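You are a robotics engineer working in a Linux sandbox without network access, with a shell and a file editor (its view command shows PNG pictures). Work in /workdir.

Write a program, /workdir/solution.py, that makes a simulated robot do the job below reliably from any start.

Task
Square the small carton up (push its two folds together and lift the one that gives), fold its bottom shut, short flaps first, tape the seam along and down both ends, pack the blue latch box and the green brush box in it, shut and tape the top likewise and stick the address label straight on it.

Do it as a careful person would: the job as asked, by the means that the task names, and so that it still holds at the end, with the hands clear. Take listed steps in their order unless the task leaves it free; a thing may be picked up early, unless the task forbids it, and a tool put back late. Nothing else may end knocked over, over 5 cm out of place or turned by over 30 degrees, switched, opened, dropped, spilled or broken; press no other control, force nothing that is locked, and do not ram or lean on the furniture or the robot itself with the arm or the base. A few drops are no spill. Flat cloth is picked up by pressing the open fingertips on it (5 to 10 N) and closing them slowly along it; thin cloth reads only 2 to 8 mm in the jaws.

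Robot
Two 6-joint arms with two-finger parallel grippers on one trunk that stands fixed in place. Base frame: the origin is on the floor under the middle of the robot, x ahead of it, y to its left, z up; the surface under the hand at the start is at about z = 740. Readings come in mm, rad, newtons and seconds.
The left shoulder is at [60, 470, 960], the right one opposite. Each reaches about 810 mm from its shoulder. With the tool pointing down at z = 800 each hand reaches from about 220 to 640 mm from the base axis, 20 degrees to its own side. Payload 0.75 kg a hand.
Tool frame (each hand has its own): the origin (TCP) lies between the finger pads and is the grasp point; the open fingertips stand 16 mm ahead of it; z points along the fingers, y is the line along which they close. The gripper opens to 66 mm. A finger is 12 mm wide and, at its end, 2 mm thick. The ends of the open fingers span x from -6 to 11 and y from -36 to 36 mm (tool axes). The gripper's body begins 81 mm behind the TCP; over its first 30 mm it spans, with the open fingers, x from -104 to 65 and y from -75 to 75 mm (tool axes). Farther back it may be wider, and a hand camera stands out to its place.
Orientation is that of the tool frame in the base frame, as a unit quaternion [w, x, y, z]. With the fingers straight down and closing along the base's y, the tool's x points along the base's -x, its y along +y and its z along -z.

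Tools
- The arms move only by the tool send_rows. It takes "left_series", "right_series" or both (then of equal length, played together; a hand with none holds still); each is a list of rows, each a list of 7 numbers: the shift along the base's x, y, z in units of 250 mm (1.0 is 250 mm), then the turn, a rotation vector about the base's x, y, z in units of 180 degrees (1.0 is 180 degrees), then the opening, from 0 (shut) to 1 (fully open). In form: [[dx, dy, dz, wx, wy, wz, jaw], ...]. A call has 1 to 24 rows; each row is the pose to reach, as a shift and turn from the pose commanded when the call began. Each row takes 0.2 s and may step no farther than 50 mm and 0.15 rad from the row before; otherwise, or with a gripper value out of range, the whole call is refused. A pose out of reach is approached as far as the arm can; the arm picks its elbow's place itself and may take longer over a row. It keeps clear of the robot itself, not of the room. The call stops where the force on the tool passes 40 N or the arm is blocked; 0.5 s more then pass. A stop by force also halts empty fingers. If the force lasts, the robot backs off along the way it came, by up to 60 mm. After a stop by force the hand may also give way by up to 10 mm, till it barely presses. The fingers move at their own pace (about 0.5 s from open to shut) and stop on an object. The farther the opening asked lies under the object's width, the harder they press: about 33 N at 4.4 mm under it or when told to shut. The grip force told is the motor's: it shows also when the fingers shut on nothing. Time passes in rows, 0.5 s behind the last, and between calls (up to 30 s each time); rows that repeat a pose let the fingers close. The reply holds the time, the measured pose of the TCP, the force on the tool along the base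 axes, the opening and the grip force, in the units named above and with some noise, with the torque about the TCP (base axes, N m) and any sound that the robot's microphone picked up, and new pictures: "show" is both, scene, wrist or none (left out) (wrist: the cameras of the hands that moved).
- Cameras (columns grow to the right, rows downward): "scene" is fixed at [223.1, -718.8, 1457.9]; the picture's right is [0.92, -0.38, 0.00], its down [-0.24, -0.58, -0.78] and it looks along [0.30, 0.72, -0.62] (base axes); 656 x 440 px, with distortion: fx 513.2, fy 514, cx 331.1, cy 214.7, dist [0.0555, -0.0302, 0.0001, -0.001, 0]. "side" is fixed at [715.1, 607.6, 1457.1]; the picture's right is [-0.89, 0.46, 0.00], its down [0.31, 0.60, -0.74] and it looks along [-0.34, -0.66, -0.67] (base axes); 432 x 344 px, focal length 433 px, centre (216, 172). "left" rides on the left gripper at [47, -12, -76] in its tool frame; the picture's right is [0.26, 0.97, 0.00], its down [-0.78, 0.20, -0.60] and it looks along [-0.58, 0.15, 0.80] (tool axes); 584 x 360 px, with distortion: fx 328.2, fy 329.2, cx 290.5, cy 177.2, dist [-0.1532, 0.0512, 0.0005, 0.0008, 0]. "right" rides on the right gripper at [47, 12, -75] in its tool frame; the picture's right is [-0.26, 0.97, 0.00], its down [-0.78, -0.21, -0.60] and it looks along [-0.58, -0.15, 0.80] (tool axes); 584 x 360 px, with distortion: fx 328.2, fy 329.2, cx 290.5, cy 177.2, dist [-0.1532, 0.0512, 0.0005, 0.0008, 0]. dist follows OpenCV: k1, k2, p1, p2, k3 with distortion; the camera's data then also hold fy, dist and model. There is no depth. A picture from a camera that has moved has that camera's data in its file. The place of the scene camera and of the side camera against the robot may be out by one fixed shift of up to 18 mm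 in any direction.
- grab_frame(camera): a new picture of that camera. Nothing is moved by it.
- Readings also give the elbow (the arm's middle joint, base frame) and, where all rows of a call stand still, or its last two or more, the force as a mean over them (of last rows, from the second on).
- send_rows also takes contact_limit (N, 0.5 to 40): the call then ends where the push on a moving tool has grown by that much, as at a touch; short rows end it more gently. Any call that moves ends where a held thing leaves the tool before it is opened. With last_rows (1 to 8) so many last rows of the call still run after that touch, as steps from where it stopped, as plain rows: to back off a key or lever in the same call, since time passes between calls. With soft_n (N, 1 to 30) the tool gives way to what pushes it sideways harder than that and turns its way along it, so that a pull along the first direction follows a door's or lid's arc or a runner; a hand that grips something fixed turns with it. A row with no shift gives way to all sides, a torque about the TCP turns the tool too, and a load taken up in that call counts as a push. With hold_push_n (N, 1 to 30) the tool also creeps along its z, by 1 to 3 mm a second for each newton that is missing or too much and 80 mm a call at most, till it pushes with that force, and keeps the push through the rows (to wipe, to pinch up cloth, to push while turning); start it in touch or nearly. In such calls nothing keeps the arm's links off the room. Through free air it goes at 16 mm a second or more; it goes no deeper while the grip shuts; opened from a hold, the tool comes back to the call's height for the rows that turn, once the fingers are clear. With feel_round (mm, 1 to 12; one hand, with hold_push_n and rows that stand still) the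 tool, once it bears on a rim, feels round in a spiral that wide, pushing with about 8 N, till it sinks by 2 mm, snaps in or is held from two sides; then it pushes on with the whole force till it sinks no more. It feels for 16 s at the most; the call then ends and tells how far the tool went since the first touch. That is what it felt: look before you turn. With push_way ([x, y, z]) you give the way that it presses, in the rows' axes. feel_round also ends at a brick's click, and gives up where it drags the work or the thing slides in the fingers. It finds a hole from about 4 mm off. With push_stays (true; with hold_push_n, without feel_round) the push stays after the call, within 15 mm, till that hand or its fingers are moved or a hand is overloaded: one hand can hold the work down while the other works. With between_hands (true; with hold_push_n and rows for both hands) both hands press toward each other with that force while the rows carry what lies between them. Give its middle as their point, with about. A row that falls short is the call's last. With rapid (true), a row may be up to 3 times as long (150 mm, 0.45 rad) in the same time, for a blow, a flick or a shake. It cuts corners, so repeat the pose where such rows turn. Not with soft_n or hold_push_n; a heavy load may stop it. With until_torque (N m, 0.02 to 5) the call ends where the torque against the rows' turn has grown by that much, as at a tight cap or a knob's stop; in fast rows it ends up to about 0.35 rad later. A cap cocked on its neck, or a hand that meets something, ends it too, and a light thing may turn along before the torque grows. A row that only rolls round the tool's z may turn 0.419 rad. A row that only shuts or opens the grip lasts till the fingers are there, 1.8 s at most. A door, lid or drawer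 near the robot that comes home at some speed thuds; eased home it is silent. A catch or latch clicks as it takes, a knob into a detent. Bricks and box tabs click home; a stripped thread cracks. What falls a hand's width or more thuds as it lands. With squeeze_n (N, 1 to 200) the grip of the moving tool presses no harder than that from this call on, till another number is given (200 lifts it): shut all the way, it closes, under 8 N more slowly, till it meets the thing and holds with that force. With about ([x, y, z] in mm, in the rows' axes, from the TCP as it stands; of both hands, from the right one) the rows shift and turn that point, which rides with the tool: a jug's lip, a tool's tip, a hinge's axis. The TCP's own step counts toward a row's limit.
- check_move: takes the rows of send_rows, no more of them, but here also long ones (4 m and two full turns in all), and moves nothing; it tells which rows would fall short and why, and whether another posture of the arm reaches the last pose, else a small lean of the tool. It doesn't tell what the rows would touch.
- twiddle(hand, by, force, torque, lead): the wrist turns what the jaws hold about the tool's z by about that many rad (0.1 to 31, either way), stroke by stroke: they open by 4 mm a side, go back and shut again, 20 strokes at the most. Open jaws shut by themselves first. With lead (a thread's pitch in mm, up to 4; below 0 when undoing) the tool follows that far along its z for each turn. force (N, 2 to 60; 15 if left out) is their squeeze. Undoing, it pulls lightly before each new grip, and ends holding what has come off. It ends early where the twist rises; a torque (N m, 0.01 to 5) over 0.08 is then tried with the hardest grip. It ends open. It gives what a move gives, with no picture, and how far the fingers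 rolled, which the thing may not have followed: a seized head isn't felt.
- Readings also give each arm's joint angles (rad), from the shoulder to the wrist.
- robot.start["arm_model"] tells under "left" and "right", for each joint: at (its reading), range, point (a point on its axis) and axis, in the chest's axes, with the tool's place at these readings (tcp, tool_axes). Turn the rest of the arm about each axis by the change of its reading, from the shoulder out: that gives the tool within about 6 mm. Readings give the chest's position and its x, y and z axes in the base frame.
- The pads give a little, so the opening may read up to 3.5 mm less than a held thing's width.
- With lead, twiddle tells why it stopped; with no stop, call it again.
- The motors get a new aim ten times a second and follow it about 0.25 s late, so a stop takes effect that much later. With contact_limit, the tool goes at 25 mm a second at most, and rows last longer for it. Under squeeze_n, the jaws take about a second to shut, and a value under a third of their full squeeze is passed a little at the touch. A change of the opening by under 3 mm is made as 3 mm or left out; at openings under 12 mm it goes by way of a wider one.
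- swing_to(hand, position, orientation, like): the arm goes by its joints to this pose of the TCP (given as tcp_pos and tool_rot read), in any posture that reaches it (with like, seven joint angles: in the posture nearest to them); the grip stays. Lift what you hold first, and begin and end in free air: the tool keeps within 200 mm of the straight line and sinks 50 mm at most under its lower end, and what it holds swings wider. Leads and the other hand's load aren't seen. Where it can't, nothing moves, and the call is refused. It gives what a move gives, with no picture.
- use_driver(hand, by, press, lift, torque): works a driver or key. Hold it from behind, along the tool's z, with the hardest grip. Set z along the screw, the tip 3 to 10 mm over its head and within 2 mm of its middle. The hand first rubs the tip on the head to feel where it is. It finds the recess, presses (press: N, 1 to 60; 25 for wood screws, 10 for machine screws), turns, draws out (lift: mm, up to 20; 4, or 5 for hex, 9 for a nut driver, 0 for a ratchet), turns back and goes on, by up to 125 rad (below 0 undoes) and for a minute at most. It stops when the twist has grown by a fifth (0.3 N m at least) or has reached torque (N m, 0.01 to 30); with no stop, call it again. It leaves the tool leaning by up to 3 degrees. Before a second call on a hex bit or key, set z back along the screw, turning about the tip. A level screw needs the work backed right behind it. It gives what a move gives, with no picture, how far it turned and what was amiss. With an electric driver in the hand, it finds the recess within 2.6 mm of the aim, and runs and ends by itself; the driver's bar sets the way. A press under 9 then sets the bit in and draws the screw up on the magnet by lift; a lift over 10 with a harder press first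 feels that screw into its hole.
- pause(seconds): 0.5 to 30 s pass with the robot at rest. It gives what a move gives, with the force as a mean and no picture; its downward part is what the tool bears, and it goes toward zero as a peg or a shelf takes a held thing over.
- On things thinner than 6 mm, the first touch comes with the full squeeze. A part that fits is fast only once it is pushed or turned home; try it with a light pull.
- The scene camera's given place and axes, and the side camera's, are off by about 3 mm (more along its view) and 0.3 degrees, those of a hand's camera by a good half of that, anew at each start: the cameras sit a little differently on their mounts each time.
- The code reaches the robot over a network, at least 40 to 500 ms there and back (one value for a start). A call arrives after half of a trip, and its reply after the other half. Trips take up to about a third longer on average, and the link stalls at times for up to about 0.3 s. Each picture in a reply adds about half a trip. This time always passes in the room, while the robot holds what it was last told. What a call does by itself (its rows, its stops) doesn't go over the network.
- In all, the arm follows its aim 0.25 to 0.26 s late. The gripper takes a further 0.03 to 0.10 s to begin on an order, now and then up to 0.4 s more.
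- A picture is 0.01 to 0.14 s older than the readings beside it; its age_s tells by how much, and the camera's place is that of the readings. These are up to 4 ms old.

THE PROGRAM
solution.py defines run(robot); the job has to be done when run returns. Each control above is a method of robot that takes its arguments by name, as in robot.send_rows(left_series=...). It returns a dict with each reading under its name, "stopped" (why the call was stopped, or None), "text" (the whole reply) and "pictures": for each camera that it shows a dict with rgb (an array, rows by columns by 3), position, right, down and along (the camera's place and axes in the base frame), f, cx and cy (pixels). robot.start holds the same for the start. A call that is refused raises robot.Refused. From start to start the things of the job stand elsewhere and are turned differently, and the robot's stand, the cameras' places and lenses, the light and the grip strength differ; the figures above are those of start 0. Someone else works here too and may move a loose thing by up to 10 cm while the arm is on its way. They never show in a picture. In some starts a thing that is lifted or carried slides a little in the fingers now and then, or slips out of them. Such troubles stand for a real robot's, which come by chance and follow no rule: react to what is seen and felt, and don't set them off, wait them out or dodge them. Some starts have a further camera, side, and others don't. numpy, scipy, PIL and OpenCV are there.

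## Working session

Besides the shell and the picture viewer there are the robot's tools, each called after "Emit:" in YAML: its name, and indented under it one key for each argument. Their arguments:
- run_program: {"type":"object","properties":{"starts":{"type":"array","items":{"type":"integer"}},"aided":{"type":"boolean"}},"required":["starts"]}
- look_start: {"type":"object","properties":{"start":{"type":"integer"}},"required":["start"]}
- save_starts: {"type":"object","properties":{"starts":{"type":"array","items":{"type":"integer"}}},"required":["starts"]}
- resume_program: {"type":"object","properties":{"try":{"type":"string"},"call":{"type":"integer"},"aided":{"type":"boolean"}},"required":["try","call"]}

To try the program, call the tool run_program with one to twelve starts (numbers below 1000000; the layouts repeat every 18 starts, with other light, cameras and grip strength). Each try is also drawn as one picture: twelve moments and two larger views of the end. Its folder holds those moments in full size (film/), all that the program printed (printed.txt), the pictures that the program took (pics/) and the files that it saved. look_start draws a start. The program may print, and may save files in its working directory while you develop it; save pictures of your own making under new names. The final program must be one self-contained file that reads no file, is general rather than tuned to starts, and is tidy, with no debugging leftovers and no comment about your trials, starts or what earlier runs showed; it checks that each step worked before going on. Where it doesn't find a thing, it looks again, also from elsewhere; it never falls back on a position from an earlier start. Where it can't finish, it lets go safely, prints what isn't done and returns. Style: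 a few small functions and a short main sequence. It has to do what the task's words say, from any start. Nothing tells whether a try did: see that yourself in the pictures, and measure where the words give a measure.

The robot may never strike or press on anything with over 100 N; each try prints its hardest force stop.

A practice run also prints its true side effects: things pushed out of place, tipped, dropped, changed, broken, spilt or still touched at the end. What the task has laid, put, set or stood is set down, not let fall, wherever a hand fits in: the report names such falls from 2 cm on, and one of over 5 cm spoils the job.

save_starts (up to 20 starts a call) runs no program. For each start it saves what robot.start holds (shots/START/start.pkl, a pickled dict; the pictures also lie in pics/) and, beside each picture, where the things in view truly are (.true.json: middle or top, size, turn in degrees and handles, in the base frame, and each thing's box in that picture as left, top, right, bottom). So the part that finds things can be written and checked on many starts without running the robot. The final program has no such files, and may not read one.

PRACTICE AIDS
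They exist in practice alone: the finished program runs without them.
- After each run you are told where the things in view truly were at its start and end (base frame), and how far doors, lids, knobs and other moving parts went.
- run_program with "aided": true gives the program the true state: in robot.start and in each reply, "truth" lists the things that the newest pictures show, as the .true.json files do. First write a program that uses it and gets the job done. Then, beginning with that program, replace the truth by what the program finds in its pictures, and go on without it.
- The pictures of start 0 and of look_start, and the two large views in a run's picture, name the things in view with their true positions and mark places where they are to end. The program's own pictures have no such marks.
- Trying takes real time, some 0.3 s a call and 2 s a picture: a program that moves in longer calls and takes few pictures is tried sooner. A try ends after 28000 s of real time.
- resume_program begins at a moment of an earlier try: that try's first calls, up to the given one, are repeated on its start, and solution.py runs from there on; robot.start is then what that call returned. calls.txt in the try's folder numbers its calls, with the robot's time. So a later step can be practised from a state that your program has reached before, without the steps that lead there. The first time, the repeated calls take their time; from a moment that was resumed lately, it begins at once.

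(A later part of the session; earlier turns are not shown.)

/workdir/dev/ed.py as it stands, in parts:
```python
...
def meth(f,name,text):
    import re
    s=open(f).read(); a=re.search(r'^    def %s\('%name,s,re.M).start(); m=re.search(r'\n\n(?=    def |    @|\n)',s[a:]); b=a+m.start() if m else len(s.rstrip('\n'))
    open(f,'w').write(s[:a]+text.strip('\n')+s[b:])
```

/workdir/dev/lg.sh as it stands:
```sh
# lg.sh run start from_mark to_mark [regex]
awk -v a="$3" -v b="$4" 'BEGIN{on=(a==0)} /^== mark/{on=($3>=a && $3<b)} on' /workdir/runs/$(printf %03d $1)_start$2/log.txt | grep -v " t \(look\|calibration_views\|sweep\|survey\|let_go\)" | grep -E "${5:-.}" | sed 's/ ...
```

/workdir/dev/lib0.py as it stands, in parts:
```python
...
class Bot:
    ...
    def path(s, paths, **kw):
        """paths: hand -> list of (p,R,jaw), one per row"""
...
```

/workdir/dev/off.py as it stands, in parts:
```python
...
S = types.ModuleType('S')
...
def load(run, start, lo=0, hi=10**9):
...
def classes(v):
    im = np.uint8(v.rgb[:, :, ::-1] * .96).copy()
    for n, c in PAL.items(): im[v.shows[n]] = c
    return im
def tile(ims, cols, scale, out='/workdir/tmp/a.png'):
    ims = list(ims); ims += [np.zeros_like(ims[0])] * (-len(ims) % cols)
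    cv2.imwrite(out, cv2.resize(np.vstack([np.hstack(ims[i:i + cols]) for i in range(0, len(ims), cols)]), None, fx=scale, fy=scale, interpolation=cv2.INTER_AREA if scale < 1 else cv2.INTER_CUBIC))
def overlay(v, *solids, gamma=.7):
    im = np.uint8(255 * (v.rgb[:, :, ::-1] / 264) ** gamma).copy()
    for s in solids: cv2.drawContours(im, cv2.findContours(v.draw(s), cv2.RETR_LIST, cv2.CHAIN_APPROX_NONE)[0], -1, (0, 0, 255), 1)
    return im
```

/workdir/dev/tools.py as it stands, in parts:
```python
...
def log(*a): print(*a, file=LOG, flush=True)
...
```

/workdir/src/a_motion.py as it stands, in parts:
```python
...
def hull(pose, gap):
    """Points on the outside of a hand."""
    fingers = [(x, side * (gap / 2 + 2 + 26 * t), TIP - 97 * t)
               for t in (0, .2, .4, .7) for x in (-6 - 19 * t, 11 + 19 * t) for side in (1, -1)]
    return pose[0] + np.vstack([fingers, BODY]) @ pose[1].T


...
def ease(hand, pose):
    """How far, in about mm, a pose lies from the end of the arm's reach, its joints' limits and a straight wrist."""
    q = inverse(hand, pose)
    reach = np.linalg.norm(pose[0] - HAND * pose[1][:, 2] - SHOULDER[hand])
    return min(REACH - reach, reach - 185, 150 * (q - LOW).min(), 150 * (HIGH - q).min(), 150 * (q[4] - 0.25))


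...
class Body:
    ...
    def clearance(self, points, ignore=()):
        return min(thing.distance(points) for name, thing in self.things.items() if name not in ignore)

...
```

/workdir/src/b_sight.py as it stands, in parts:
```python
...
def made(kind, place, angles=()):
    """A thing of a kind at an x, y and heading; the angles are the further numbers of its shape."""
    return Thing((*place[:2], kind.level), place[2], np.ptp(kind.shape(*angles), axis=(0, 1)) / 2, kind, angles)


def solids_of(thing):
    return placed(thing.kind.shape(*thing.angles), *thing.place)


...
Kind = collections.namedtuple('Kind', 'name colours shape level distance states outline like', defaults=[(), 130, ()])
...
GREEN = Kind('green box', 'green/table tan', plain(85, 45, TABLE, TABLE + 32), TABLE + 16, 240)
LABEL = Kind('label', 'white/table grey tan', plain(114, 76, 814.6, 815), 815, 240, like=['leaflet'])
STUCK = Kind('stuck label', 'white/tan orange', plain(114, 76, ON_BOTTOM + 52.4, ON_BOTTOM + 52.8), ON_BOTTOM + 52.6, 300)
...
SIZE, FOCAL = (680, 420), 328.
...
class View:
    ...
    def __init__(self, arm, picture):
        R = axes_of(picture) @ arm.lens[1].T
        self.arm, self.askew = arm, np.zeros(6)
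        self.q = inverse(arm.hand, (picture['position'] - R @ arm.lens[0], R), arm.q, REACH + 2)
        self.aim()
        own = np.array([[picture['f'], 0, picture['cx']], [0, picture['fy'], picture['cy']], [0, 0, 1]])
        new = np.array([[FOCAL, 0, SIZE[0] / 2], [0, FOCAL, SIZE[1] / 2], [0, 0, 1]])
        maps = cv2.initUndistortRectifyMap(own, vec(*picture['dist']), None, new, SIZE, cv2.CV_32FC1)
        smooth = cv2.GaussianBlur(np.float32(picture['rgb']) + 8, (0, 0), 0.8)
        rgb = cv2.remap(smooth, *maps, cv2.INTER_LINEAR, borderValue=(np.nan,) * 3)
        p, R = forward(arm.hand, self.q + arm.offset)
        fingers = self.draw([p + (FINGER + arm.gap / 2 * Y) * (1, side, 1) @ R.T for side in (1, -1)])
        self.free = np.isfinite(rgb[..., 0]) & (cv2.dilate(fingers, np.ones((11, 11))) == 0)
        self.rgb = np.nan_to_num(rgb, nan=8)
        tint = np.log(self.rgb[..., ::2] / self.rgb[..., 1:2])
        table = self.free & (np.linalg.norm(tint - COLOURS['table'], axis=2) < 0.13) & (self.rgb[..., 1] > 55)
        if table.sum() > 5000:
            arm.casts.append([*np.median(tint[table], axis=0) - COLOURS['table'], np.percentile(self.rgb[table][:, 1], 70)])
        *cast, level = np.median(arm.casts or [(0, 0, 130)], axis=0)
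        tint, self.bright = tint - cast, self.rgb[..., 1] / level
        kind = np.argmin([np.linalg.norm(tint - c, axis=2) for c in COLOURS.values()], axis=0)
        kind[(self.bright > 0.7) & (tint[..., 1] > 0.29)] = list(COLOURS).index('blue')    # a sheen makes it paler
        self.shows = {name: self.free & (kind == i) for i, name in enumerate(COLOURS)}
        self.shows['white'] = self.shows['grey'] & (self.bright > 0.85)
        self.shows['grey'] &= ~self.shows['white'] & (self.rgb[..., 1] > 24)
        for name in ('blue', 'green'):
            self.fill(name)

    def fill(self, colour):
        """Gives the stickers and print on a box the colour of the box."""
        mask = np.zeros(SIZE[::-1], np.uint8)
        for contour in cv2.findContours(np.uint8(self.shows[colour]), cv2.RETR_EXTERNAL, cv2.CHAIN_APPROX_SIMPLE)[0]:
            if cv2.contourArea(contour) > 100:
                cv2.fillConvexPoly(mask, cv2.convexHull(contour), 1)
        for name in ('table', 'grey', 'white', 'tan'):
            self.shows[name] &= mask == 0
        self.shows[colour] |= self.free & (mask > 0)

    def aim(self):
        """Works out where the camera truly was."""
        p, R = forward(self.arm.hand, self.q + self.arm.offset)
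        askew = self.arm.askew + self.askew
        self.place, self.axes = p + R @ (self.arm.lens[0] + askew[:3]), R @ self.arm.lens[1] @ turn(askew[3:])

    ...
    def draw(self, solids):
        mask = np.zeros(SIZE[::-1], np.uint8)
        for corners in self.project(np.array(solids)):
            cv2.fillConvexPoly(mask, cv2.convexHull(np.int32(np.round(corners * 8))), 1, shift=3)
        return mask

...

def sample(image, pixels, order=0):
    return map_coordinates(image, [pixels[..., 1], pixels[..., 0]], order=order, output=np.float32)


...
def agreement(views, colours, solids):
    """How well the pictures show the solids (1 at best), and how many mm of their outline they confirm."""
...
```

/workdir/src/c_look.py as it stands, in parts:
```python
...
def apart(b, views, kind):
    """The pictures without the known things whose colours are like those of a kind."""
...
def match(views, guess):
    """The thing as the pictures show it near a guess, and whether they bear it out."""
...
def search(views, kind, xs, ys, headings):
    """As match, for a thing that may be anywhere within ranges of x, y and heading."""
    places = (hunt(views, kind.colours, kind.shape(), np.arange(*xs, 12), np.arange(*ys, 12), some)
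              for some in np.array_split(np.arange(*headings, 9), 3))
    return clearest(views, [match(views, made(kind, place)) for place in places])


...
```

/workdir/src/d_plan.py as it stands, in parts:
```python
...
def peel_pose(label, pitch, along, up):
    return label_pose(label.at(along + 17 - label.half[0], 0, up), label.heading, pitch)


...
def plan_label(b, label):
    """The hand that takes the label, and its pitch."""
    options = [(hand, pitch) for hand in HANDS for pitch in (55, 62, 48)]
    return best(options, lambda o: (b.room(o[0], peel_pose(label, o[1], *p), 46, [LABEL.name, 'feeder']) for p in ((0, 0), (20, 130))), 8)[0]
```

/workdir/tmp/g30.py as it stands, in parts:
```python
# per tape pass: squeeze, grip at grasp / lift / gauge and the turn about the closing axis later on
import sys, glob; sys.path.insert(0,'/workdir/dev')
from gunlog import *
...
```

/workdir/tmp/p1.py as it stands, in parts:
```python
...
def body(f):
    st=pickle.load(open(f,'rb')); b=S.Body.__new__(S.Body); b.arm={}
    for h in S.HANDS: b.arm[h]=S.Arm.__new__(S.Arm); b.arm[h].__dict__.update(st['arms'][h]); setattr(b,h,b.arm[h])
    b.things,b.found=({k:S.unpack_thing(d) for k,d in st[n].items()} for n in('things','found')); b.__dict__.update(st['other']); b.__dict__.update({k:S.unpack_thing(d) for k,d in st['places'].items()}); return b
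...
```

```bash
cd /workdir; W=170 bash dev/lg.sh 60 92 14 16 | sed 's/ w8[0-9] b\[.*//' | cut -c1-170
```

```text
== mark 14 call 519 stick the label on
#520 1424s t peel_label:1863 L(309 370 998) e(-1 0 -2) F(0 0 -1) g66 R(309 -371 999) e(-2 -1 -1) F(0 0 -1) g66
#521 1430s t approach:825 R(456 -92 872) e(-1 -2 -3) F(2 3 0) g47
   SEE label guess (529 -45 32) -> [528.9 -44.5  31.1]  False 0.53 322 (true [537.0 -43.0 815.0] -59.0 0)
   SEE label guess (529 -45 32) -> [528.9 -44.5  31.1]  False 0.53 322 (true [537.0 -43.0 815.0] -59.0 0)
   SEE label guess (539 -65 24) -> [541.4 -66.1  29. ]  False 0.37 189 (true [537.0 -43.0 815.0] -59.0 0)
#524 1434s m approach:834 R(455 -91 934) e(-2 -2 -1) F(-3 -2 -2) g47
   SEE label guess (529 -45 32) -> [530.4 -45.   31.4]  False -0.17 420 (true [537.0 -43.0 815.0] -59.0 0)
   SEE label guess (569 -25 32) -> [571.9 -20.   30.4]  False -0.31 238 (true [537.0 -43.0 815.0] -59.0 0)
   SEE label guess (529 -45 32) -> [531.6 -45.3  31.2]  False 0.51 686 (true [537.0 -43.0 815.0] -59.0 0)
   SEE label guess (529 -45 32) -> [531.6 -45.3  31.2]  False 0.51 686 (true [537.0 -43.0 815.0] -59.0 0)
   SEE label guess (529 -45 32) -> [531.1 -45.9  31.2]  False 0.64 686 (true [537.0 -43.0 815.0] -59.0 0)
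   SEE label guess (529 -45 32) -> [531.1 -45.9  31.2]  False 0.64 686 (true [537.0 -43.0 815.0] -59.0 0)
FAILED stick the label on : the label is not to be seen as it should be
#532 1448s m let_go:1915 L(310 370 999) e(-1 0 -1) F(1 0 -1) g66 R(458 -49 1081) e(-2 -2 -2) F(1 0 0) g65
#533 1450s g let_go:1918 L(310 370 999) e(-1 0 -1) F(1 0 0) g66
#534 1452s m let_go:1919 L(302 373 1089) e(-2 0 -1) F(1 -1 0) g66
#536 1456s g let_go:1918 R(458 -49 1081) e(-2 -1 -2) F(0 0 0) g65
#537 1459s m let_go:1919 R(453 -67 1159) e(2 0 -8) F(8 7 5) g65
   SEE carton guess (320 -119 142) -> [ 320.4 -118.5  142.7] [ 92.3  89.   93.1 101.9  96.8] True 0.92 1764
#543 1474s t peel_label:1863 L(309 370 997) e(-1 0 -3) F(-2 1 -3) g66 R(309 -371 997) e(-1 -1 -3) F(0 0 -2) g65
#544 1480s t approach:825 R(456 -92 870) e(0 -2 -5) F(-2 -2 -1) g45
   SEE label guess (529 -45 32) -> [528.8 -44.5  31.1]  False 0.55 294 (true [537.0 -43.0 815.0] -59.0 0)
   SEE label guess (529 -45 32) -> [528.8 -44.5  31.1]  False 0.55 294 (true [537.0 -43.0 815.0] -59.0 0)
   SEE label guess (529 -45 32) -> [528.8 -44.5  31.1]  False 0.55 294 (true [537.0 -43.0 815.0] -59.0 0)
#547 1484s m approach:834 R(456 -90 932) e(0 -1 -3) F(-1 0 -1) g45
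   SEE label guess (529 -45 32) -> [530.8 -45.   31.3]  False 0.09 448 (true [537.0 -43.0 815.0] -59.0 0)
   SEE label guess (569 -25 32) -> [571.7 -20.5  30.5]  False -0.10 266 (true [537.0 -43.0 815.0] -59.0 0)
   SEE label guess (529 -45 32) -> [531.5 -45.   31.1]  False 0.59 714 (true [537.0 -43.0 815.0] -59.0 0)
   SEE label guess (529 -45 32) -> [531.5 -45.   31.1]  False 0.59 714 (true [537.0 -43.0 815.0] -59.0 0)
   SEE label guess (529 -45 32) -> [531.1 -45.7  31.3]  False 0.62 686 (true [537.0 -43.0 815.0] -59.0 0)
   SEE label guess (529 -45 32) -> [531.1 -45.7  31.3]  False 0.62 686 (true [537.0 -43.0 815.0] -59.0 0)
FAILED stick the label on : the label is not to be seen as it should be
#555 1498s m let_go:1915 L(310 369 999) e(0 -1 -1) F(1 0 1) g66 R(458 -48 1082) e(-2 -1 0) F(4 4 4) g66
#556 1500s g let_go:1918 L(309 369 999) e(-1 -1 -1) F(1 0 0) g66
#557 1502s m let_go:1919 L(303 373 1088) e(-1 0 -1) F(0 0 -1) g66
#559 1506s g let_go:1918 R(458 -49 1081) e(-2 -1 -1) F(2 2 2) g66
#560 1509s m let_go:1919 R(450 -69 1166) e(-1 -2 -1) F(-6 -5 -6) g66
   SEE carton guess (320 -118 143) -> [ 320.2 -118.1  142.8] [ 92.7  85.3  93.1 101.9  93. ] True 0.92 1694
#566 1525s t peel_label:1863 L(308 372 999) e(-2 2 -1) F(1 0 0) g66 R(310 -371 997) e(0 -1 -3) F(2 -1 -2) g66
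#567 1531s t approach:825 R(454 -90 871) e(-3 0 -4) F(0 -1 -2) g46
   SEE label guess (529 -45 32) -> [529.  -44.5  30.8]  False 0.62 315 (true [537.0 -43.0 815.0] -59.0 0)
   SEE label guess (529 -45 32) -> [529.  -44.5  30.8]  False 0.62 315 (true [537.0 -43.0 815.0] -59.0 0)
   SEE label guess (529 -45 32) -> [529.  -44.5  30.8]  False 0.62 315 (true [537.0 -43.0 815.0] -59.0 0)
#571 1536s m approach:834 R(456 -90 935) e(-1 -1 0) F(-1 1 1) g46
   SEE label guess (529 -45 32) -> [530.8 -45.   31.3]  False -0.01 448 (true [537.0 -43.0 815.0] -59.0 0)
   SEE label guess (569 -25 32) -> [571.7 -20.3  30.9]  False -0.19 252 (true [537.0 -43.0 815.0] -59.0 0)
   SEE label guess (529 -45 32) -> [531.3 -45.3  30.9]  False 0.47 686 (true [537.0 -43.0 815.0] -59.0 0)
   SEE label guess (529 -45 32) -> [531.3 -45.3  30.9]  False 0.47 686 (true [537.0 -43.0 815.0] -59.0 0)
   SEE label guess (529 -45 32) -> [531.2 -45.5  31.2]  True 0.73 686 (true [537.0 -43.0 815.0] -59.0 0)
#578 1552s t approach:825 R(457 -93 867) e(-1 -4 -7) F(-1 -1 -2) g47
   SEE label guess (531 -46 31) -> [528.6 -44.6  31. ]  False 0.56 315 (true [537.0 -43.0 815.0] -59.0 0)
   SEE label guess (531 -46 31) -> [528.6 -44.6  31. ]  False 0.56 315 (true [537.0 -43.0 815.0] -59.0 0)
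   SEE label guess (531 -46 31) -> [528.6 -44.6  31. ]  False 0.56 315 (true [537.0 -43.0 815.0] -59.0 0)
#583 1559s m approach:834 R(457 -89 936) e(-2 0 1) F(-1 -1 -1) g47
   SEE label guess (531 -46 31) -> [530.8 -45.   31.1]  False -0.01 434 (true [537.0 -43.0 815.0] -59.0 0)
   SEE label guess (531 -46 31) -> [530.8 -45.   31.1]  False -0.01 434 (true [537.0 -43.0 815.0] -59.0 0)
   SEE label guess (531 -46 31) -> [531.4 -45.2  30.9]  False 0.32 644 (true [537.0 -43.0 815.0] -59.0 0)
   SEE label guess (531 -46 31) -> [531.4 -45.2  30.9]  False 0.32 644 (true [537.0 -43.0 815.0] -59.0 0)
   SEE label guess (531 -46 31) -> [531.2 -45.4  31.1]  True 0.73 672 (true [537.0 -43.0 815.0] -59.0 0)
#590 1575s t approach:825 R(458 -92 868) e(-1 -3 -7) F(1 0 -2) g45
   SEE label guess (531 -45 31) -> [528.7 -44.5  31. ]  False 0.54 280 (true [537.0 -43.0 815.0] -59.0 0)
   SEE label guess (531 -45 31) -> [528.7 -44.5  31. ]  False 0.54 280 (true [537.0 -43.0 815.0] -59.0 0)
   SEE label guess (531 -45 31) -> [528.7 -44.5  31. ]  False 0.54 280 (true [537.0 -43.0 815.0] -59.0 0)
#593 1579s m approach:834 R(459 -91 934) e(1 -2 -1) F(3 4 2) g45
   SEE label guess (531 -45 31) -> [531.  -45.2  31.2]  False 0.17 476 (true [537.0 -43.0 815.0] -59.0 0)
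   SEE label guess (531 -35 31) -> [531.1 -45.2  31.2]  False 0.17 476 (true [537.0 -43.0 815.0] -59.0 0)
   SEE label guess (531 -45 31) -> [531.6 -45.1  30.9]  False 0.64 714 (true [537.0 -43.0 815.0] -59.0 0)
   SEE label guess (531 -45 31) -> [531.6 -45.1  30.9]  False 0.64 714 (true [537.0 -43.0 815.0] -59.0 0)
   SEE label guess (531 -45 31) -> [531.3 -45.4  31. ]  True 0.74 672 (true [537.0 -43.0 815.0] -59.0 0)
#600 1594s t approach:825 R(456 -91 867) e(-2 -1 -8) F(0 0 -2) g45
   SEE label guess (531 -45 31) -> [529.1 -44.6  30.9]  True 0.67 329 (true [537.0 -43.0 815.0] -59.0 0)
#604 1600s m peel_label:1865 R(475 -73 840) e(5 7 25) F(2 4 15) g45
#608 1607s m peel_label:1867 R(493 -51 831) e(-2 14 18) F(3 11 20) g44
#609 1609s m peel_label:1868 R(492 -70 814) e(-2 -5 -7) F(-3 -1 7) g9
#610 1611s g peel_label:1869 R(492 -71 812) e(-3 -5 -10) F(-2 -1 5) g0
#611 1614s m peel_label:1871 R(498 -69 831) e(-5 -8 -24) F(1 0 0) g0
#612 1617s m peel_label:1872 R(509 -61 921) e(-2 -5 -23) F(0 -1 -1) g0
#614 1628s t stick_label:1887 R(328 -173 956) e(-2 -3 -11) F(-2 -1 -2) g0
#615 1631s m stick_label:1888 R(316 -165 901) e(-3 -4 -11) F(-1 -1 -2) g0
#619 1640s m stick_label:1890 R(331 -170 851) e(1 -1 -2) F(2 1 -1) g0
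#621 1646s t stick_label:1891 L(269 -126 913) e(-2 -1 -4) F(3 -7 0) g0
#623 1650s m dab:1879 L(266 -119 860) e(-2 3 -5) F(1 -2 0) g0
#624 1653s m dab:1880 L(266 -121 849) e(-1 1 2) F(-1 -1 10) g0
#625 1654s m lift:1883 L(266 -120 863) e(-1 2 -6) F(3 -7 1) g0
#626 1656s m dab:1879 L(287 -135 861) e(0 2 -4) F(1 -4 0) g0
#627 1658s m dab:1880 L(287 -136 849) e(0 1 3) F(-2 7 10) g0
#628 1660s m lift:1883 L(286 -135 865) e(-1 2 -3) F(-2 5 -2) g0
#629 1662s m dab:1879 L(298 -145 863) e(-1 1 -2) F(-3 7 -1) g0
#630 1664s m dab:1880 L(299 -146 849) e(0 0 2) F(-2 0 9) g0
#631 1666s m stick_label:1897 R(331 -170 855) e(1 0 -1) F(2 1 0) g0
#632 1668s g stick_label:1898 R(331 -170 855) e(1 0 -1) F(1 0 -1) g10
#633 1671s m stick_label:1899 R(359 -192 857) e(0 -1 -2) F(-3 -1 -1) g10
#634 1673s m stick_label:1900 R(418 -239 905) e(0 -2 -2) F(-3 -1 0) g10
#635 1677s t stick_label:1901 R(310 -371 999) e(0 -1 -1) F(2 1 1) g66
#636 1679s m lift:1883 L(298 -145 862) e(-1 1 -6) F(4 -9 0) g0
#637 1681s m dab:1879 L(320 -160 863) e(1 1 -2) F(3 -6 1) g0
#638 1683s m dab:1880 L(319 -159 849) e(0 2 2) F(-4 10 8) g0
#639 1685s m lift:1883 L(319 -160 861) e(0 1 -8) F(4 -11 1) g0
#640 1687s m dab:1879 L(337 -174 860) e(0 1 -4) F(3 -6 0) g0
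#641 1689s m dab:1880 L(337 -175 849) e(0 0 2) F(-3 9 5) g0
#642 1692s m stick_label:1905 L(334 -169 910) e(-1 1 5) F(-4 9 -1) g0
   SEE stuck label guess (299 -146 143) -> [ 294.1 -159.5  150.2]  False -0.75 98 (true [537.0 -43.0 815.0] -59.0 0)
   SEE stuck label guess (189 -166 143) -> [ 188.2 -167.   141.3]  False 0.93 126 (true [537.0 -43.0 815.0] -59.0 0)
   SEE stuck label guess (299 -146 143) -> [ 299.  -146.   142.8]  False -0.97 0 (true [537.0 -43.0 815.0] -59.0 0)
   SEE stuck label guess (149 -216 90) -> [ 149.  -216.    90.3]  False 0.97 0 (true [537.0 -43.0 815.0] -59.0 0)
   SEE stuck label guess (299 -146 143) -> [ 297.2 -134.9  148.2]  False -0.28 140 (true [537.0 -43.0 815.0] -59.0 0)
   SEE stuck label guess (199 -286 60) -> [ 199.  -286.    60.3]  False 0.88 0 (true [537.0 -43.0 815.0] -59.0 0)
FAILED stick the label on : the stuck label is not to be seen as it should be
#650 1706s m let_go:1915 L(281 -61 1166) e(-1 0 -5) F(1 -3 1) g66 R(310 -371 999) e(0 -1 -1) F(0 -1 0) g66
#651 1708s g let_go:1918 L(281 -61 1166) e(-1 0 -4) F(1 -3 0) g66
#652 1711s m let_go:1919 L(277 -34 1244) e(1 0 -5) F(4 -6 6) g66
#655 1720s g let_go:1918 R(310 -371 999) e(0 -1 -1) F(0 0 0) g66
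#656 1722s m let_go:1919 R(301 -375 1088) e(-3 -2 -1) F(-1 -2 -1) g66
   SEE carton guess (320 -118 143) -> [ 320.4 -128.   140. ] [ 92.7  85.8  93.1 100.   91.5] True 0.91 1673
#661 1734s t peel_label:1863 L(310 369 995) e(0 -1 -5) F(1 0 -1) g66 R(308 -371 997) e(-1 -1 -3) F(1 0 0) g66
#662 1740s t approach:825 R(456 -88 871) e(-1 0 -4) F(5 5 1) g47
   SEE label guess (529 -45 31) -> [528.7 -44.5  30.9]  False 0.61 315 (true [537.0 -43.0 815.0] -59.0 0)
   SEE label guess (529 -45 31) -> [528.7 -44.5  30.9]  False 0.61 315 (true [537.0 -43.0 815.0] -59.0 0)
   SEE label guess (529 -45 31) -> [528.7 -44.5  30.9]  False 0.61 315 (true [537.0 -43.0 815.0] -59.0 0)
#665 1744s m approach:834 R(456 -90 932) e(-1 -1 -3) F(1 2 0) g47
   SEE label guess (529 -45 31) -> [530.9 -45.2  31.2]  False 0.09 462 (true [537.0 -43.0 815.0] -59.0 0)
   SEE label guess (569 -25 31) -> [571.9 -20.8  30.4]  False -0.10 266 (true [537.0 -43.0 815.0] -59.0 0)
   SEE label guess (529 -45 31) -> [531.5 -45.3  31. ]  False 0.40 658 (true [537.0 -43.0 815.0] -59.0 0)
   SEE label guess (529 -45 31) -> [531.5 -45.3  31. ]  False 0.40 658 (true [537.0 -43.0 815.0] -59.0 0)
   SEE label guess (529 -45 31) -> [530.8 -45.7  30.8]  True 0.72 672 (true [537.0 -43.0 815.0] -59.0 0)
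#672 1759s t approach:825 R(456 -90 869) e(-1 -1 -6) F(0 2 -1) g46
   SEE label guess (531 -46 31) -> [528.9 -44.7  30.8]  True 0.70 315 (true [537.0 -43.0 815.0] -59.0 0)
#677 1766s m peel_label:1865 R(473 -77 828) e(4 3 13) F(1 1 5) g45
#681 1773s m peel_label:1867 R(490 -60 814) e(-4 5 2) F(1 5 10) g45
#682 1775s m peel_label:1868 R(491 -67 813) e(-4 -2 -9) F(3 3 3) g12
#683 1777s g peel_label:1869 R(494 -65 824) e(-1 0 2) F(0 -2 10) g6
#684 1780s m peel_label:1871 R(498 -63 846) e(-4 -3 -8) F(-5 -5 -1) g0
#685 1784s m peel_label:1872 R(509 -58 933) e(-3 -2 -12) F(-6 -6 -2) g0
#687 1795s t stick_label:1887 R(327 -182 959) e(-1 -1 -8) F(4 1 -1) g0
#688 1797s m stick_label:1888 R(312 -174 904) e(-4 -2 -7) F(-4 -1 -1) g0
#692 1806s m stick_label:1890 R(328 -180 853) e(0 0 -1) F(3 1 0) g0
#694 1812s t stick_label:1891 L(270 -131 913) e(-1 1 -3) F(0 -2 -1) g0
#698 1819s m dab:1879 L(266 -128 865) e(-2 1 0) F(1 -1 -1) g0
#699 1821s m dab:1880 L(265 -129 850) e(-2 0 3) F(-2 5 4) g0
#700 1823s m lift:1883 L(267 -130 868) e(0 -1 0) F(2 -6 0) g0
#701 1825s m dab:1879 L(286 -144 866) e(0 1 1) F(2 -3 -1) g0
#702 1827s m dab:1880 L(286 -144 850) e(0 1 3) F(1 -2 5) g0
#703 1829s m lift:1883 L(287 -146 870) e(1 -1 1) F(2 -4 0) g0
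#704 1831s m dab:1879 L(298 -154 866) e(0 0 2) F(1 -2 -1) g0
#705 1833s m dab:1880 L(299 -155 850) e(1 0 3) F(-1 2 8) g0
#706 1834s m stick_label:1897 R(328 -180 853) e(0 0 -2) F(-1 0 -1) g0
#707 1836s g stick_label:1898 R(327 -180 854) e(0 0 -2) F(-2 0 -1) g10
#708 1839s m stick_label:1899 R(356 -203 856) e(0 0 -2) F(5 2 -2) g10
#709 1842s m stick_label:1900 R(413 -253 905) e(1 -1 -1) F(5 1 0) g10
#710 1846s t stick_label:1901 R(308 -370 998) e(-2 0 -2) F(-2 0 -3) g66
#711 1847s m lift:1883 L(298 -156 867) e(0 -1 -1) F(3 -10 0) g0
#712 1849s m dab:1879 L(317 -171 866) e(0 0 1) F(3 -8 0) g0
#713 1852s m dab:1880 L(317 -171 850) e(0 0 3) F(2 -6 12) g0
#714 1854s m lift:1883 L(316 -170 871) e(-1 1 3) F(2 -5 0) g0
#715 1855s m dab:1879 L(333 -179 873) e(1 0 9) F(-4 10 -1) g0
#716 1858s m dab:1880 L(333 -181 850) e(0 0 4) F(0 -2 10) g0
#717 1860s m stick_label:1905 L(329 -171 897) e(0 1 -6) F(4 -9 -1) g0
   SEE stuck label guess (298 -155 140) -> [ 292.1 -154.6  140.8]  True 0.97 504 (true [298.0 -152.0 845.0] 51.0 0)
#722 1875s t stick_label:1907 L(309 371 998) e(-1 1 -2) F(2 0 1) g66
== mark 15 call 724 put the tape gun back
```

```bash
cd /workdir; python3 tmp/wall.py 60 92,93,94,95,96,97,100,102,103,105,107,108
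```

```text
(no output)
```

View /workdir/tmp/a.png

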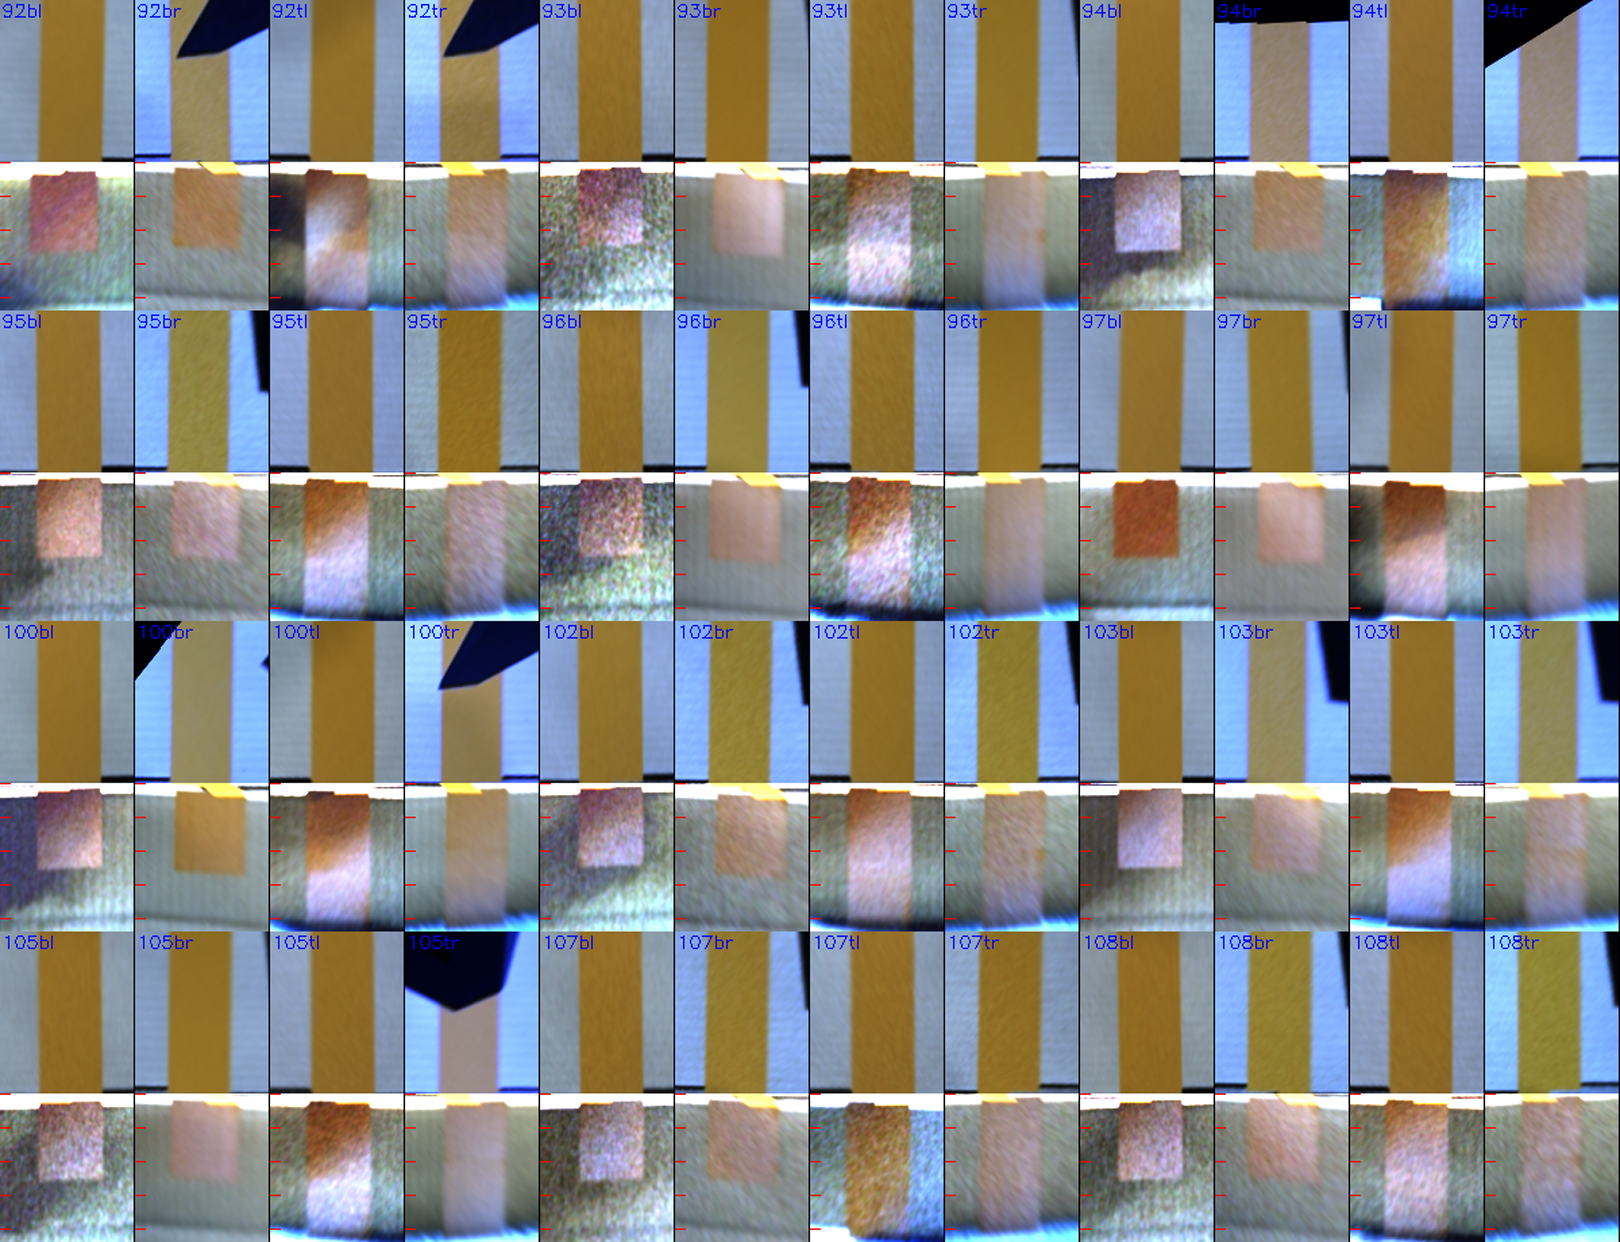

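```bash
cd /workdir; sed -n 1,60p dev/off.py; cat > tmp/p7.py <<'E'
import sys; sys.path.insert(0,'tmp'); from p1 import *
import numpy as np
for f in sorted(glob.glob('runs/060_start*/mark_14.pkl')+glob.glob('runs/058_start*/mark_14.pkl'),key=lambda f:int(f.split('start')[1].split('/')[0])%18):
    b=body(f); l=b.found['label']; s=int(f.split('start')[1].split('/')[0])
    out=[]
    for h in S.HANDS:
      for pitch in (48,55,62,70):
        P=[S.peel_pose(l,pitch,*p) for p in ((-30,0),(0,0),(20,130))]
        out.append('%3.0f/%3.0f'%(min(S.ease(h,p) for p in P),min(b.clearance(S.hull(p,46),['label','feeder']) for p in P)))
      out.append('|')
    print('L%2d'%(s%18),s,l.place.round(),b.found['carton'].place.round(),S.plan_label(b,l),*out)
E
python3 tmp/p7.py
```

```text
"""offline loading of views"""
import sys, glob, pickle, json, types, time
import numpy as np, cv2
S = types.ModuleType('S')
for f in sorted(glob.glob('/workdir/src/[a-d]_*.py')): exec(compile(open(f).read(), f, 'exec'), S.__dict__)
np.set_printoptions(precision=1, suppress=True, linewidth=200)
def calls(d):
    f = open(d + '/calls.pkl', 'rb'); out = []
    try:
        while 1: out.append(pickle.load(f))
    except EOFError: return out
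def load(run, start, lo=0, hi=10**9):
    d = '/workdir/runs/%03d_start%d' % (run, start) if isinstance(run, int) else run; C = calls(d)
    st = pickle.load(open('/workdir/shots/%d/start.pkl' % start, 'rb')) if 'left' not in C[0][2].get('pictures', {}) else C[0][2]
    arms = {h: S.Arm(h, st) for h in S.HANDS}; views = []; truth = {}
    marks = sorted(glob.glob(d + '/mark_*.pkl')) or sorted(glob.glob('/workdir/runs/*_start%d/mark_1.pkl' % start))
    if marks:
        for h in S.HANDS: arms[h].lens = pickle.load(open(marks[-1], 'rb'))['arms'][h]['lens']
    files = {h: [f for f in sorted(glob.glob(d + '/pics/*_%s.png' % h))] for h in S.HANDS}
    pos = {f: json.load(open(f[:-4] + '.json'))['position'] for h in files for f in files[h]}
    for i, (n, k, r, x) in enumerate(C):
        truth.update({t['name']: t for t in r.get('truth', [])})
        if 'left_tcp_pos' in r:
            for a in arms.values(): a.read(r)
        if n == 'grab_frame' and k['camera'] in S.HANDS:
            h = k['camera']; p = dict(r['pictures'][h]); f = [f for f in files[h] if np.allclose(pos[f], p['position'], atol=.11)][0]; files[h].remove(f)
            num = x['n'] if x else i
            if not lo <= num <= hi: continue
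            if x: arms[h].offset, arms[h].askew = x['cal'][h]
            p['rgb'] = cv2.imread(f)[:, :, ::-1]; v = S.View(arms[h], p); v.who, v.file, v.picture, v.n, v.truth = x and [w[0] for w in x['who']], f, p, num, dict(truth); views.append(v)
    return arms, views, truth
PAL = dict(table=(150, 110, 70), grey=(70, 70, 70), tan=(110, 160, 200), blue=(255, 0, 0), green=(0, 200, 0), yellow=(0, 255, 255), orange=(0, 120, 255), white=(255, 255, 255))
def classes(v):
    im = np.uint8(v.rgb[:, :, ::-1] * .96).copy()
    for n, c in PAL.items(): im[v.shows[n]] = c
    return im
def tile(ims, cols, scale, out='/workdir/tmp/a.png'):
    ims = list(ims); ims += [np.zeros_like(ims[0])] * (-len(ims) % cols)
    cv2.imwrite(out, cv2.resize(np.vstack([np.hstack(ims[i:i + cols]) for i in range(0, len(ims), cols)]), None, fx=scale, fy=scale, interpolation=cv2.INTER_AREA if scale < 1 else cv2.INTER_CUBIC))
def overlay(v, *solids, gamma=.7):
    im = np.uint8(255 * (v.rgb[:, :, ::-1] / 264) ** gamma).copy()
    for s in solids: cv2.drawContours(im, cv2.findContours(v.draw(s), cv2.RETR_LIST, cv2.CHAIN_APPROX_NONE)[0], -1, (0, 0, 255), 1)
    return im
L 0 108 [544. 239.  19.] [398. -97. 135.] ('left', 55)  73/ 72  71/ 89  75/100  83/112 | -145/ 72 -163/ 89 -182/100 -205/112 |
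L 0 90 [544. 239.  19.] [ 413. -111.  142.] ('left', 55)  73/ 85  71/100  75/112  83/123 | -145/ 85 -162/100 -182/112 -204/123 |
L 1 91 [480. 232.  18.] [377. -98. 136.] ('left', 55)  78/ 53  71/ 61  70/ 71  76/ 83 | -114/ 53 -131/ 61 -148/ 71 -170/ 83 |
L 2 92 [529. -45.  32.] [ 320. -119.  142.] ('right', 62) -98/-12 -101/ -9 -104/ -8 -108/ -5 |  -7/-12  12/ -9  39/ -8  30/ -5 |
L 3 93 [467. 247.   7.] [367. -99. 135.] ('left', 55)  51/ 90  43/ 93  44/ 97  53/102 | -150/ 90 -162/ 93 -176/ 97 -192/102 |
L 3 75 [466. 249.   8.] [ 362. -101.  134.] ('left', 55)  53/ 89  45/ 94  46/ 99  55/105 | -148/ 89 -161/ 94 -175/ 99 -191/105 |
L 4 94 [560. 143.  -4.] [ 394. -101.  135.] ('left', 55)  40/ 38  44/ 47  57/ 57  53/ 68 | -121/ 38 -133/ 47 -146/ 57 -161/ 68 |
L 5 95 [582. 212.   5.] [393. -98. 136.] ('left', 55)  44/ 85  48/ 99  58/109  65/120 | -167/ 85 -182/ 99 -198/109 -216/120 |
L 6 96 [578. 149.   7.] [390. -99. 135.] ('left', 55)  67/ 48  71/ 57  54/ 67  32/ 79 | -109/ 48 -125/ 57 -142/ 67 -162/ 79 |
L 7 97 [450.  71. -12.] [ 334. -141.  140.] ('left', 55)  47/ 14  48/ 24  56/ 30  72/ 39 | -34/ 14 -41/ 24 -49/ 30 -59/ 39 |
L 7 79 [448.  70. -13.] [ 333. -137.  142.] ('left', 55)  47/ 17  48/ 25  55/ 33  72/ 42 | -33/ 17 -40/ 25 -48/ 33 -58/ 42 |
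L10 100 [525.  49. -30.] [ 374. -111.  136.] ('left', 55)  -3/ 13  13/ 21  39/ 30  35/ 39 | -94/ 13 -98/ 21 -101/ 30 -106/ 39 |
L12 102 [538.  31.   6.] [ 379. -108.  134.] ('left', 55)  30/-10  16/  5   1/ 13 -18/ 23 |   8/-10  -9/  5 -27/ 13 -49/ 23 |
L13 103 [548. 211.  -1.] [ 388. -101.  136.] ('left', 55)  31/ 82  33/ 87  42/ 94  62/104 | -166/ 82 -178/ 87 -191/ 94 -207/104 |
L14 86 [574.  47. -23.] [372. -97. 135.] ('left', 55)  13/ 25  31/ 35  26/ 44  -3/ 53 | -99/ 25 -106/ 35 -113/ 44 -122/ 53 |
L15 105 [555. 214.  -0.] [392. -99. 137.] ('left', 55)  32/ 86  34/ 92  43/ 99  63/109 | -171/ 86 -183/ 92 -196/ 99 -212/109 |
L15 87 [555. 217.  -1.] [ 376. -101.  136.] ('left', 55)  29/ 97  31/103  41/111  62/121 | -175/ 97 -187/103 -200/111 -215/121 |
L16 88 [542. 126.  11.] [ 370. -104.  134.] ('left', 55)  77/ 28  73/ 35  57/ 42  39/ 55 | -62/ 28 -79/ 35 -97/ 42 -119/ 55 |
L17 107 [632.  77. -38.] [391. -98. 138.] ('left', 55)  -5/ 98  27/100   3/102 -27/105 | -195/ 98 -197/100 -200/102 -203/105 |
L17 89 [632.  79. -38.] [393. -94. 137.] ('left', 55)  -6/ 95  26/ 98   5/101 -25/106 | -196/ 95 -198/ 98 -201/101 -204/106 |
```

```bash
cd /workdir; cat > tmp/v1.py <<'E'
import sys; sys.path.insert(0,'dev'); from off import *
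arms,views,_=load(60,92,0,532)
vs=[v for v in views if v.n>=520]
lab=S.made(S.LABEL,(530,-45,31.2)); ims=[]
for v in vs[:3]:
    ims+=[overlay(v,S.solids_of(lab),gamma=1),classes(v)]
    m=v.draw(S.solids_of(lab))>0; t=np.log(v.rgb[...,::2]/v.rgb[...,1:2])[m&v.free]-np.median(v.arm.casts,axis=0)[:2]
    print(v.n,{k:int((s&m).sum()) for k,s in v.shows.items()},np.percentile(v.bright[m&v.free],[10,30,50,70,90]).round(2).tolist(),np.median(t,axis=0).round(2).tolist(),np.median(v.arm.casts,axis=0).round(2).tolist())
tile(ims,2,0.9)
E
python3 tmp/v1.py
```

```text
523 {'table': 445, 'grey': 3652, 'tan': 0, 'blue': 0, 'green': 0, 'yellow': 0, 'orange': 0, 'white': 13166} [0.62, 0.94, 1.35, 1.55, 1.71] [-0.11, -0.01] [0.04, 0.02, 128.03]
526 {'table': 462, 'grey': 9918, 'tan': 0, 'blue': 2, 'green': 0, 'yellow': 0, 'orange': 0, 'white': 7390} [0.38, 0.58, 0.76, 0.96, 1.21] [-0.11, -0.02] [0.04, 0.02, 128.03]
528 {'table': 274, 'grey': 2066, 'tan': 0, 'blue': 0, 'green': 0, 'yellow': 0, 'orange': 0, 'white': 7097} [0.61, 0.9, 1.13, 1.47, 1.66] [-0.11, -0.02] [0.04, 0.02, 128.03]
```

View /workdir/tmp/a.png

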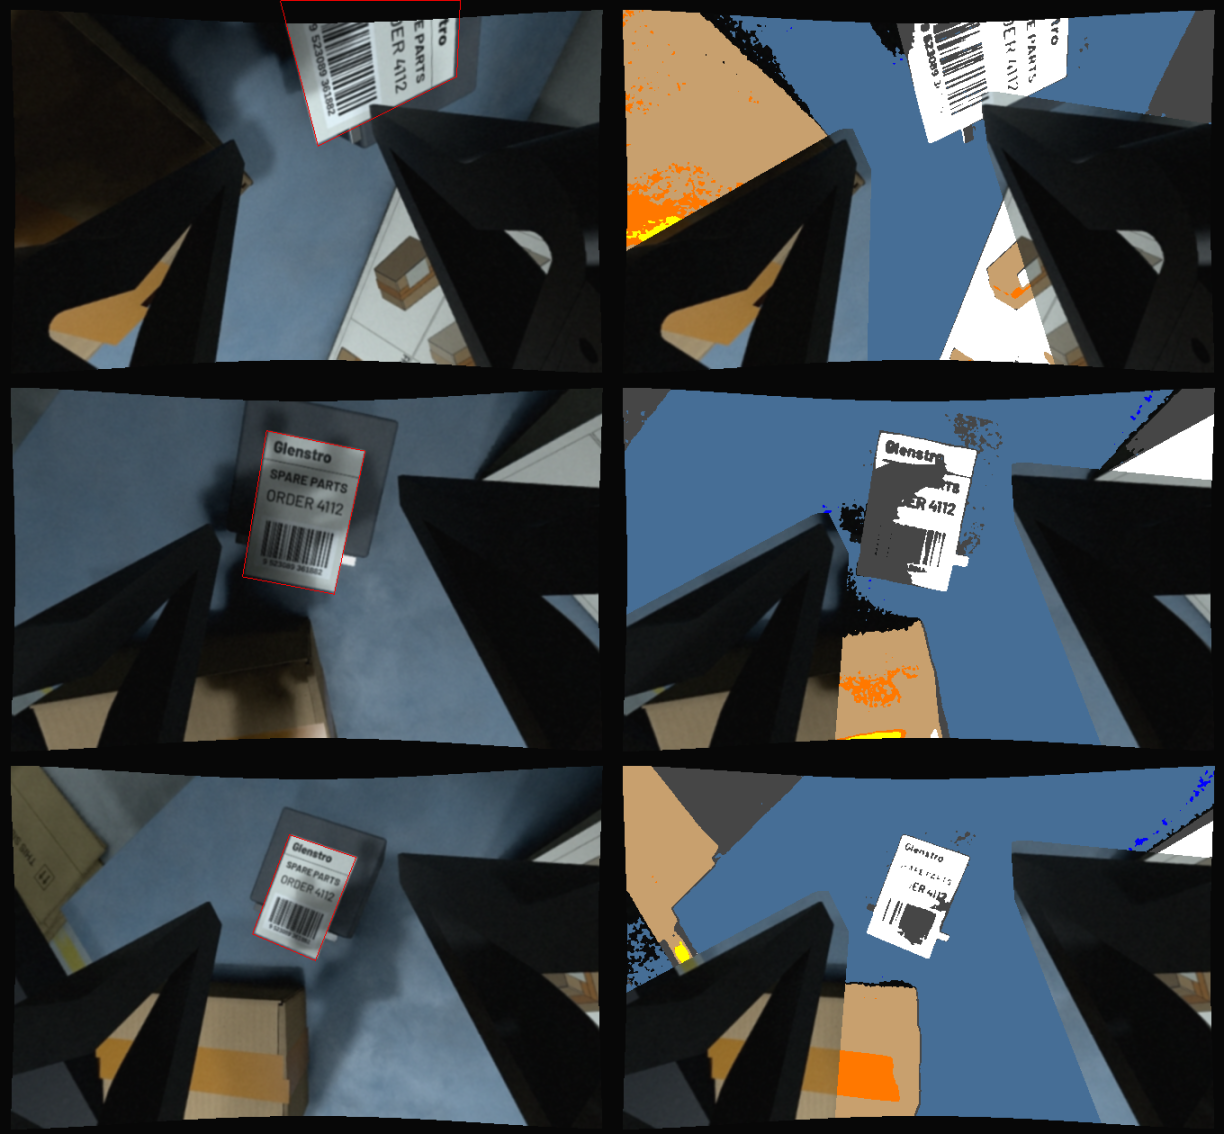

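```bash
cd /workdir; python3 - <<'E'
import sys; sys.path.insert(0,'/workdir/dev'); from ed import *
sub(B,'''        for name in ('blue', 'green'):
            self.fill(name)
''','''        for name in ('blue', 'green'):
            self.fill(name)
        self.shows['paper'] = (self.shows['white'] | self.shows['grey']) & patches(self.shows['white'])    # print and shadows too
''')
meth(B,'fill','''    def fill(self, colour):
        """Gives the stickers and print on a box the colour of the box."""
        mask = patches(self.shows[colour])
        for name in ('table', 'grey', 'white', 'tan'):
            self.shows[name] &= ~mask
        self.shows[colour] |= self.free & mask
''')
sub(B,'''def sample(image, pixels, order=0):''','''def patches(mask):
    """The convex hulls of a mask's larger patches."""
    hulls = np.zeros(SIZE[::-1], np.uint8)
    for contour in cv2.findContours(np.uint8(mask), cv2.RETR_EXTERNAL, cv2.CHAIN_APPROX_SIMPLE)[0]:
        if cv2.contourArea(contour) > 100:
            cv2.fillConvexPoly(hulls, cv2.convexHull(contour), 1)
    return hulls > 0


def sample(image, pixels, order=0):''')
sub(B,"Kind('label', 'white/table grey tan'","Kind('label', 'paper/table grey tan'")
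E
cat > tmp/v2.py <<'E'
import sys; sys.path.insert(0,'dev'); from off import *
import types
OLD=S.LABEL._replace(colours='white/table grey tan')
for s in map(int,sys.argv[2].split(',')):
    run=int(sys.argv[1]); arms,views,_=load(run,s); M=pickle.load(open('runs/%03d_start%d/mark_1.pkl'%(run,s),'rb')); n14=pickle.load(open('runs/%03d_start%d/mark_14.pkl'%(run,s),'rb'))['n']
    l=M['found']['label']; pl=(*l['centre'][:2],l['heading']); lf=M['found']['leaflet']
    b=types.SimpleNamespace(found={'leaflet':S.made(S.LEAFLET,(*lf['centre'][:2],lf['heading']))})
    sv=[v for v in views if v.n<=M['n']]
    for v in sv: v.arm.offset,v.arm.askew=M['arms'][v.arm.hand]['offset'],M['arms'][v.arm.hand]['askew']; v.aim()
    sets=[sv]+[[v] for v in views if v.n>n14 and 'peel_label' in v.who][:3]
    out=[]
    for vs in sets:
        vs=S.apart(b,vs,S.LABEL)
        for k in (OLD,S.LABEL):
            t,seen=S.search(vs,k,(350,740),(-180,400),(-60,61)) if len(vs)>1 and k is S.LABEL else S.match(vs,S.made(k,pl))
            out.append('%s %s %.2f %d'%((t.place-pl).round(1).tolist(),'Y' if seen else 'n',*S.agreement(vs,k.colours,S.solids_of(t))))
        out.append('|')
    print(s,*out,flush=True)
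E
(python3 tmp/v2.py 60 92,93,94,95,96,97 > tmp/o1.txt & python3 tmp/v2.py 60 100,102,103,105,107,108 > tmp/o2.txt; wait); cat tmp/o1.txt tmp/o2.txt
```

```text
92 [0.0, 0.0, 0.1] Y 0.89 2023 [-0.2, 0.2, 0.0] Y 0.92 1890 | [-0.2, 0.4, -0.7] n 0.53 322 [-0.2, 0.3, -0.8] Y 0.87 294 | [1.3, -0.1, -0.3] n -0.17 420 [1.7, -0.4, -0.6] n 0.25 406 | [2.5, -0.4, -0.6] n 0.51 686 [2.6, -0.4, -0.7] Y 0.94 665 |
93 [0.0, -0.0, 0.0] Y 0.96 2002 [0.0, 0.4, 0.2] Y 0.99 1757 | [-0.1, 0.6, -0.0] Y 0.80 518 [-0.2, 0.6, 0.1] Y 0.98 476 |
94 [-0.0, 0.0, -0.0] Y 0.90 2625 [-0.1, 0.3, -0.0] Y 0.98 2541 | [-1.1, -1.1, 0.8] Y 0.81 399 [-1.4, -1.1, 1.1] Y 0.98 350 |
95 [-0.0, 0.0, 0.0] Y 0.93 1946 [-0.0, 0.1, 0.4] Y 0.93 1904 | [-1.6, 1.2, 0.1] Y 0.75 448 [-1.6, 1.2, 0.2] Y 0.91 448 |
96 [0.0, 0.0, 0.1] Y 0.94 1029 [-0.2, 0.3, 0.2] Y 0.96 987 | [-0.5, 0.3, -0.2] Y 0.85 420 [-0.5, 0.1, -0.1] Y 0.95 406 |
97 [0.0, -0.0, 0.1] Y 0.96 3038 [0.1, 0.1, -0.1] Y 0.97 3052 | [4.4, 0.1, 0.3] Y 0.96 336 [4.4, -0.4, -0.6] Y 0.98 294 |
100 [0.0, 0.0, -0.0] Y 0.84 2107 [-0.2, -0.2, 0.1] Y 0.90 2016 | [-0.5, 0.2, -0.7] Y 0.87 287 [-0.7, -0.1, -0.9] Y 0.98 266 |
102 [-0.0, 0.1, 0.0] Y 0.87 2541 [-0.1, 0.1, 0.3] Y 0.98 2373 | [-0.1, -0.7, 0.7] Y 0.86 266 [-0.2, -0.7, 0.9] Y 0.96 245 |
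103 [-0.0, -0.0, 0.0] Y 0.87 2345 [0.0, -0.2, -0.5] Y 0.94 2142 | [0.7, 1.3, -0.3] Y 0.74 483 [0.7, 1.2, -0.2] Y 0.96 462 |
105 [0.0, -0.1, -0.1] Y 0.96 2093 [-0.1, 0.2, 0.3] Y 0.97 1848 | [2.2, 0.2, -0.0] Y 0.94 448 [2.1, 0.3, 0.0] Y 0.98 434 |
107 [0.0, -0.0, -0.0] Y 0.94 1939 [-0.1, -0.1, -0.1] Y 0.96 1813 | [2.3, 2.3, 0.8] Y 0.97 378 [2.1, 2.0, 0.3] Y 0.98 315 |
108 [-0.0, -0.0, -0.1] Y 0.96 791 [-0.0, 0.3, 0.1] Y 0.96 637 | [-2.4, 1.2, -0.8] Y 0.76 469 [-2.5, 1.0, -0.7] Y 0.95 448 |
```

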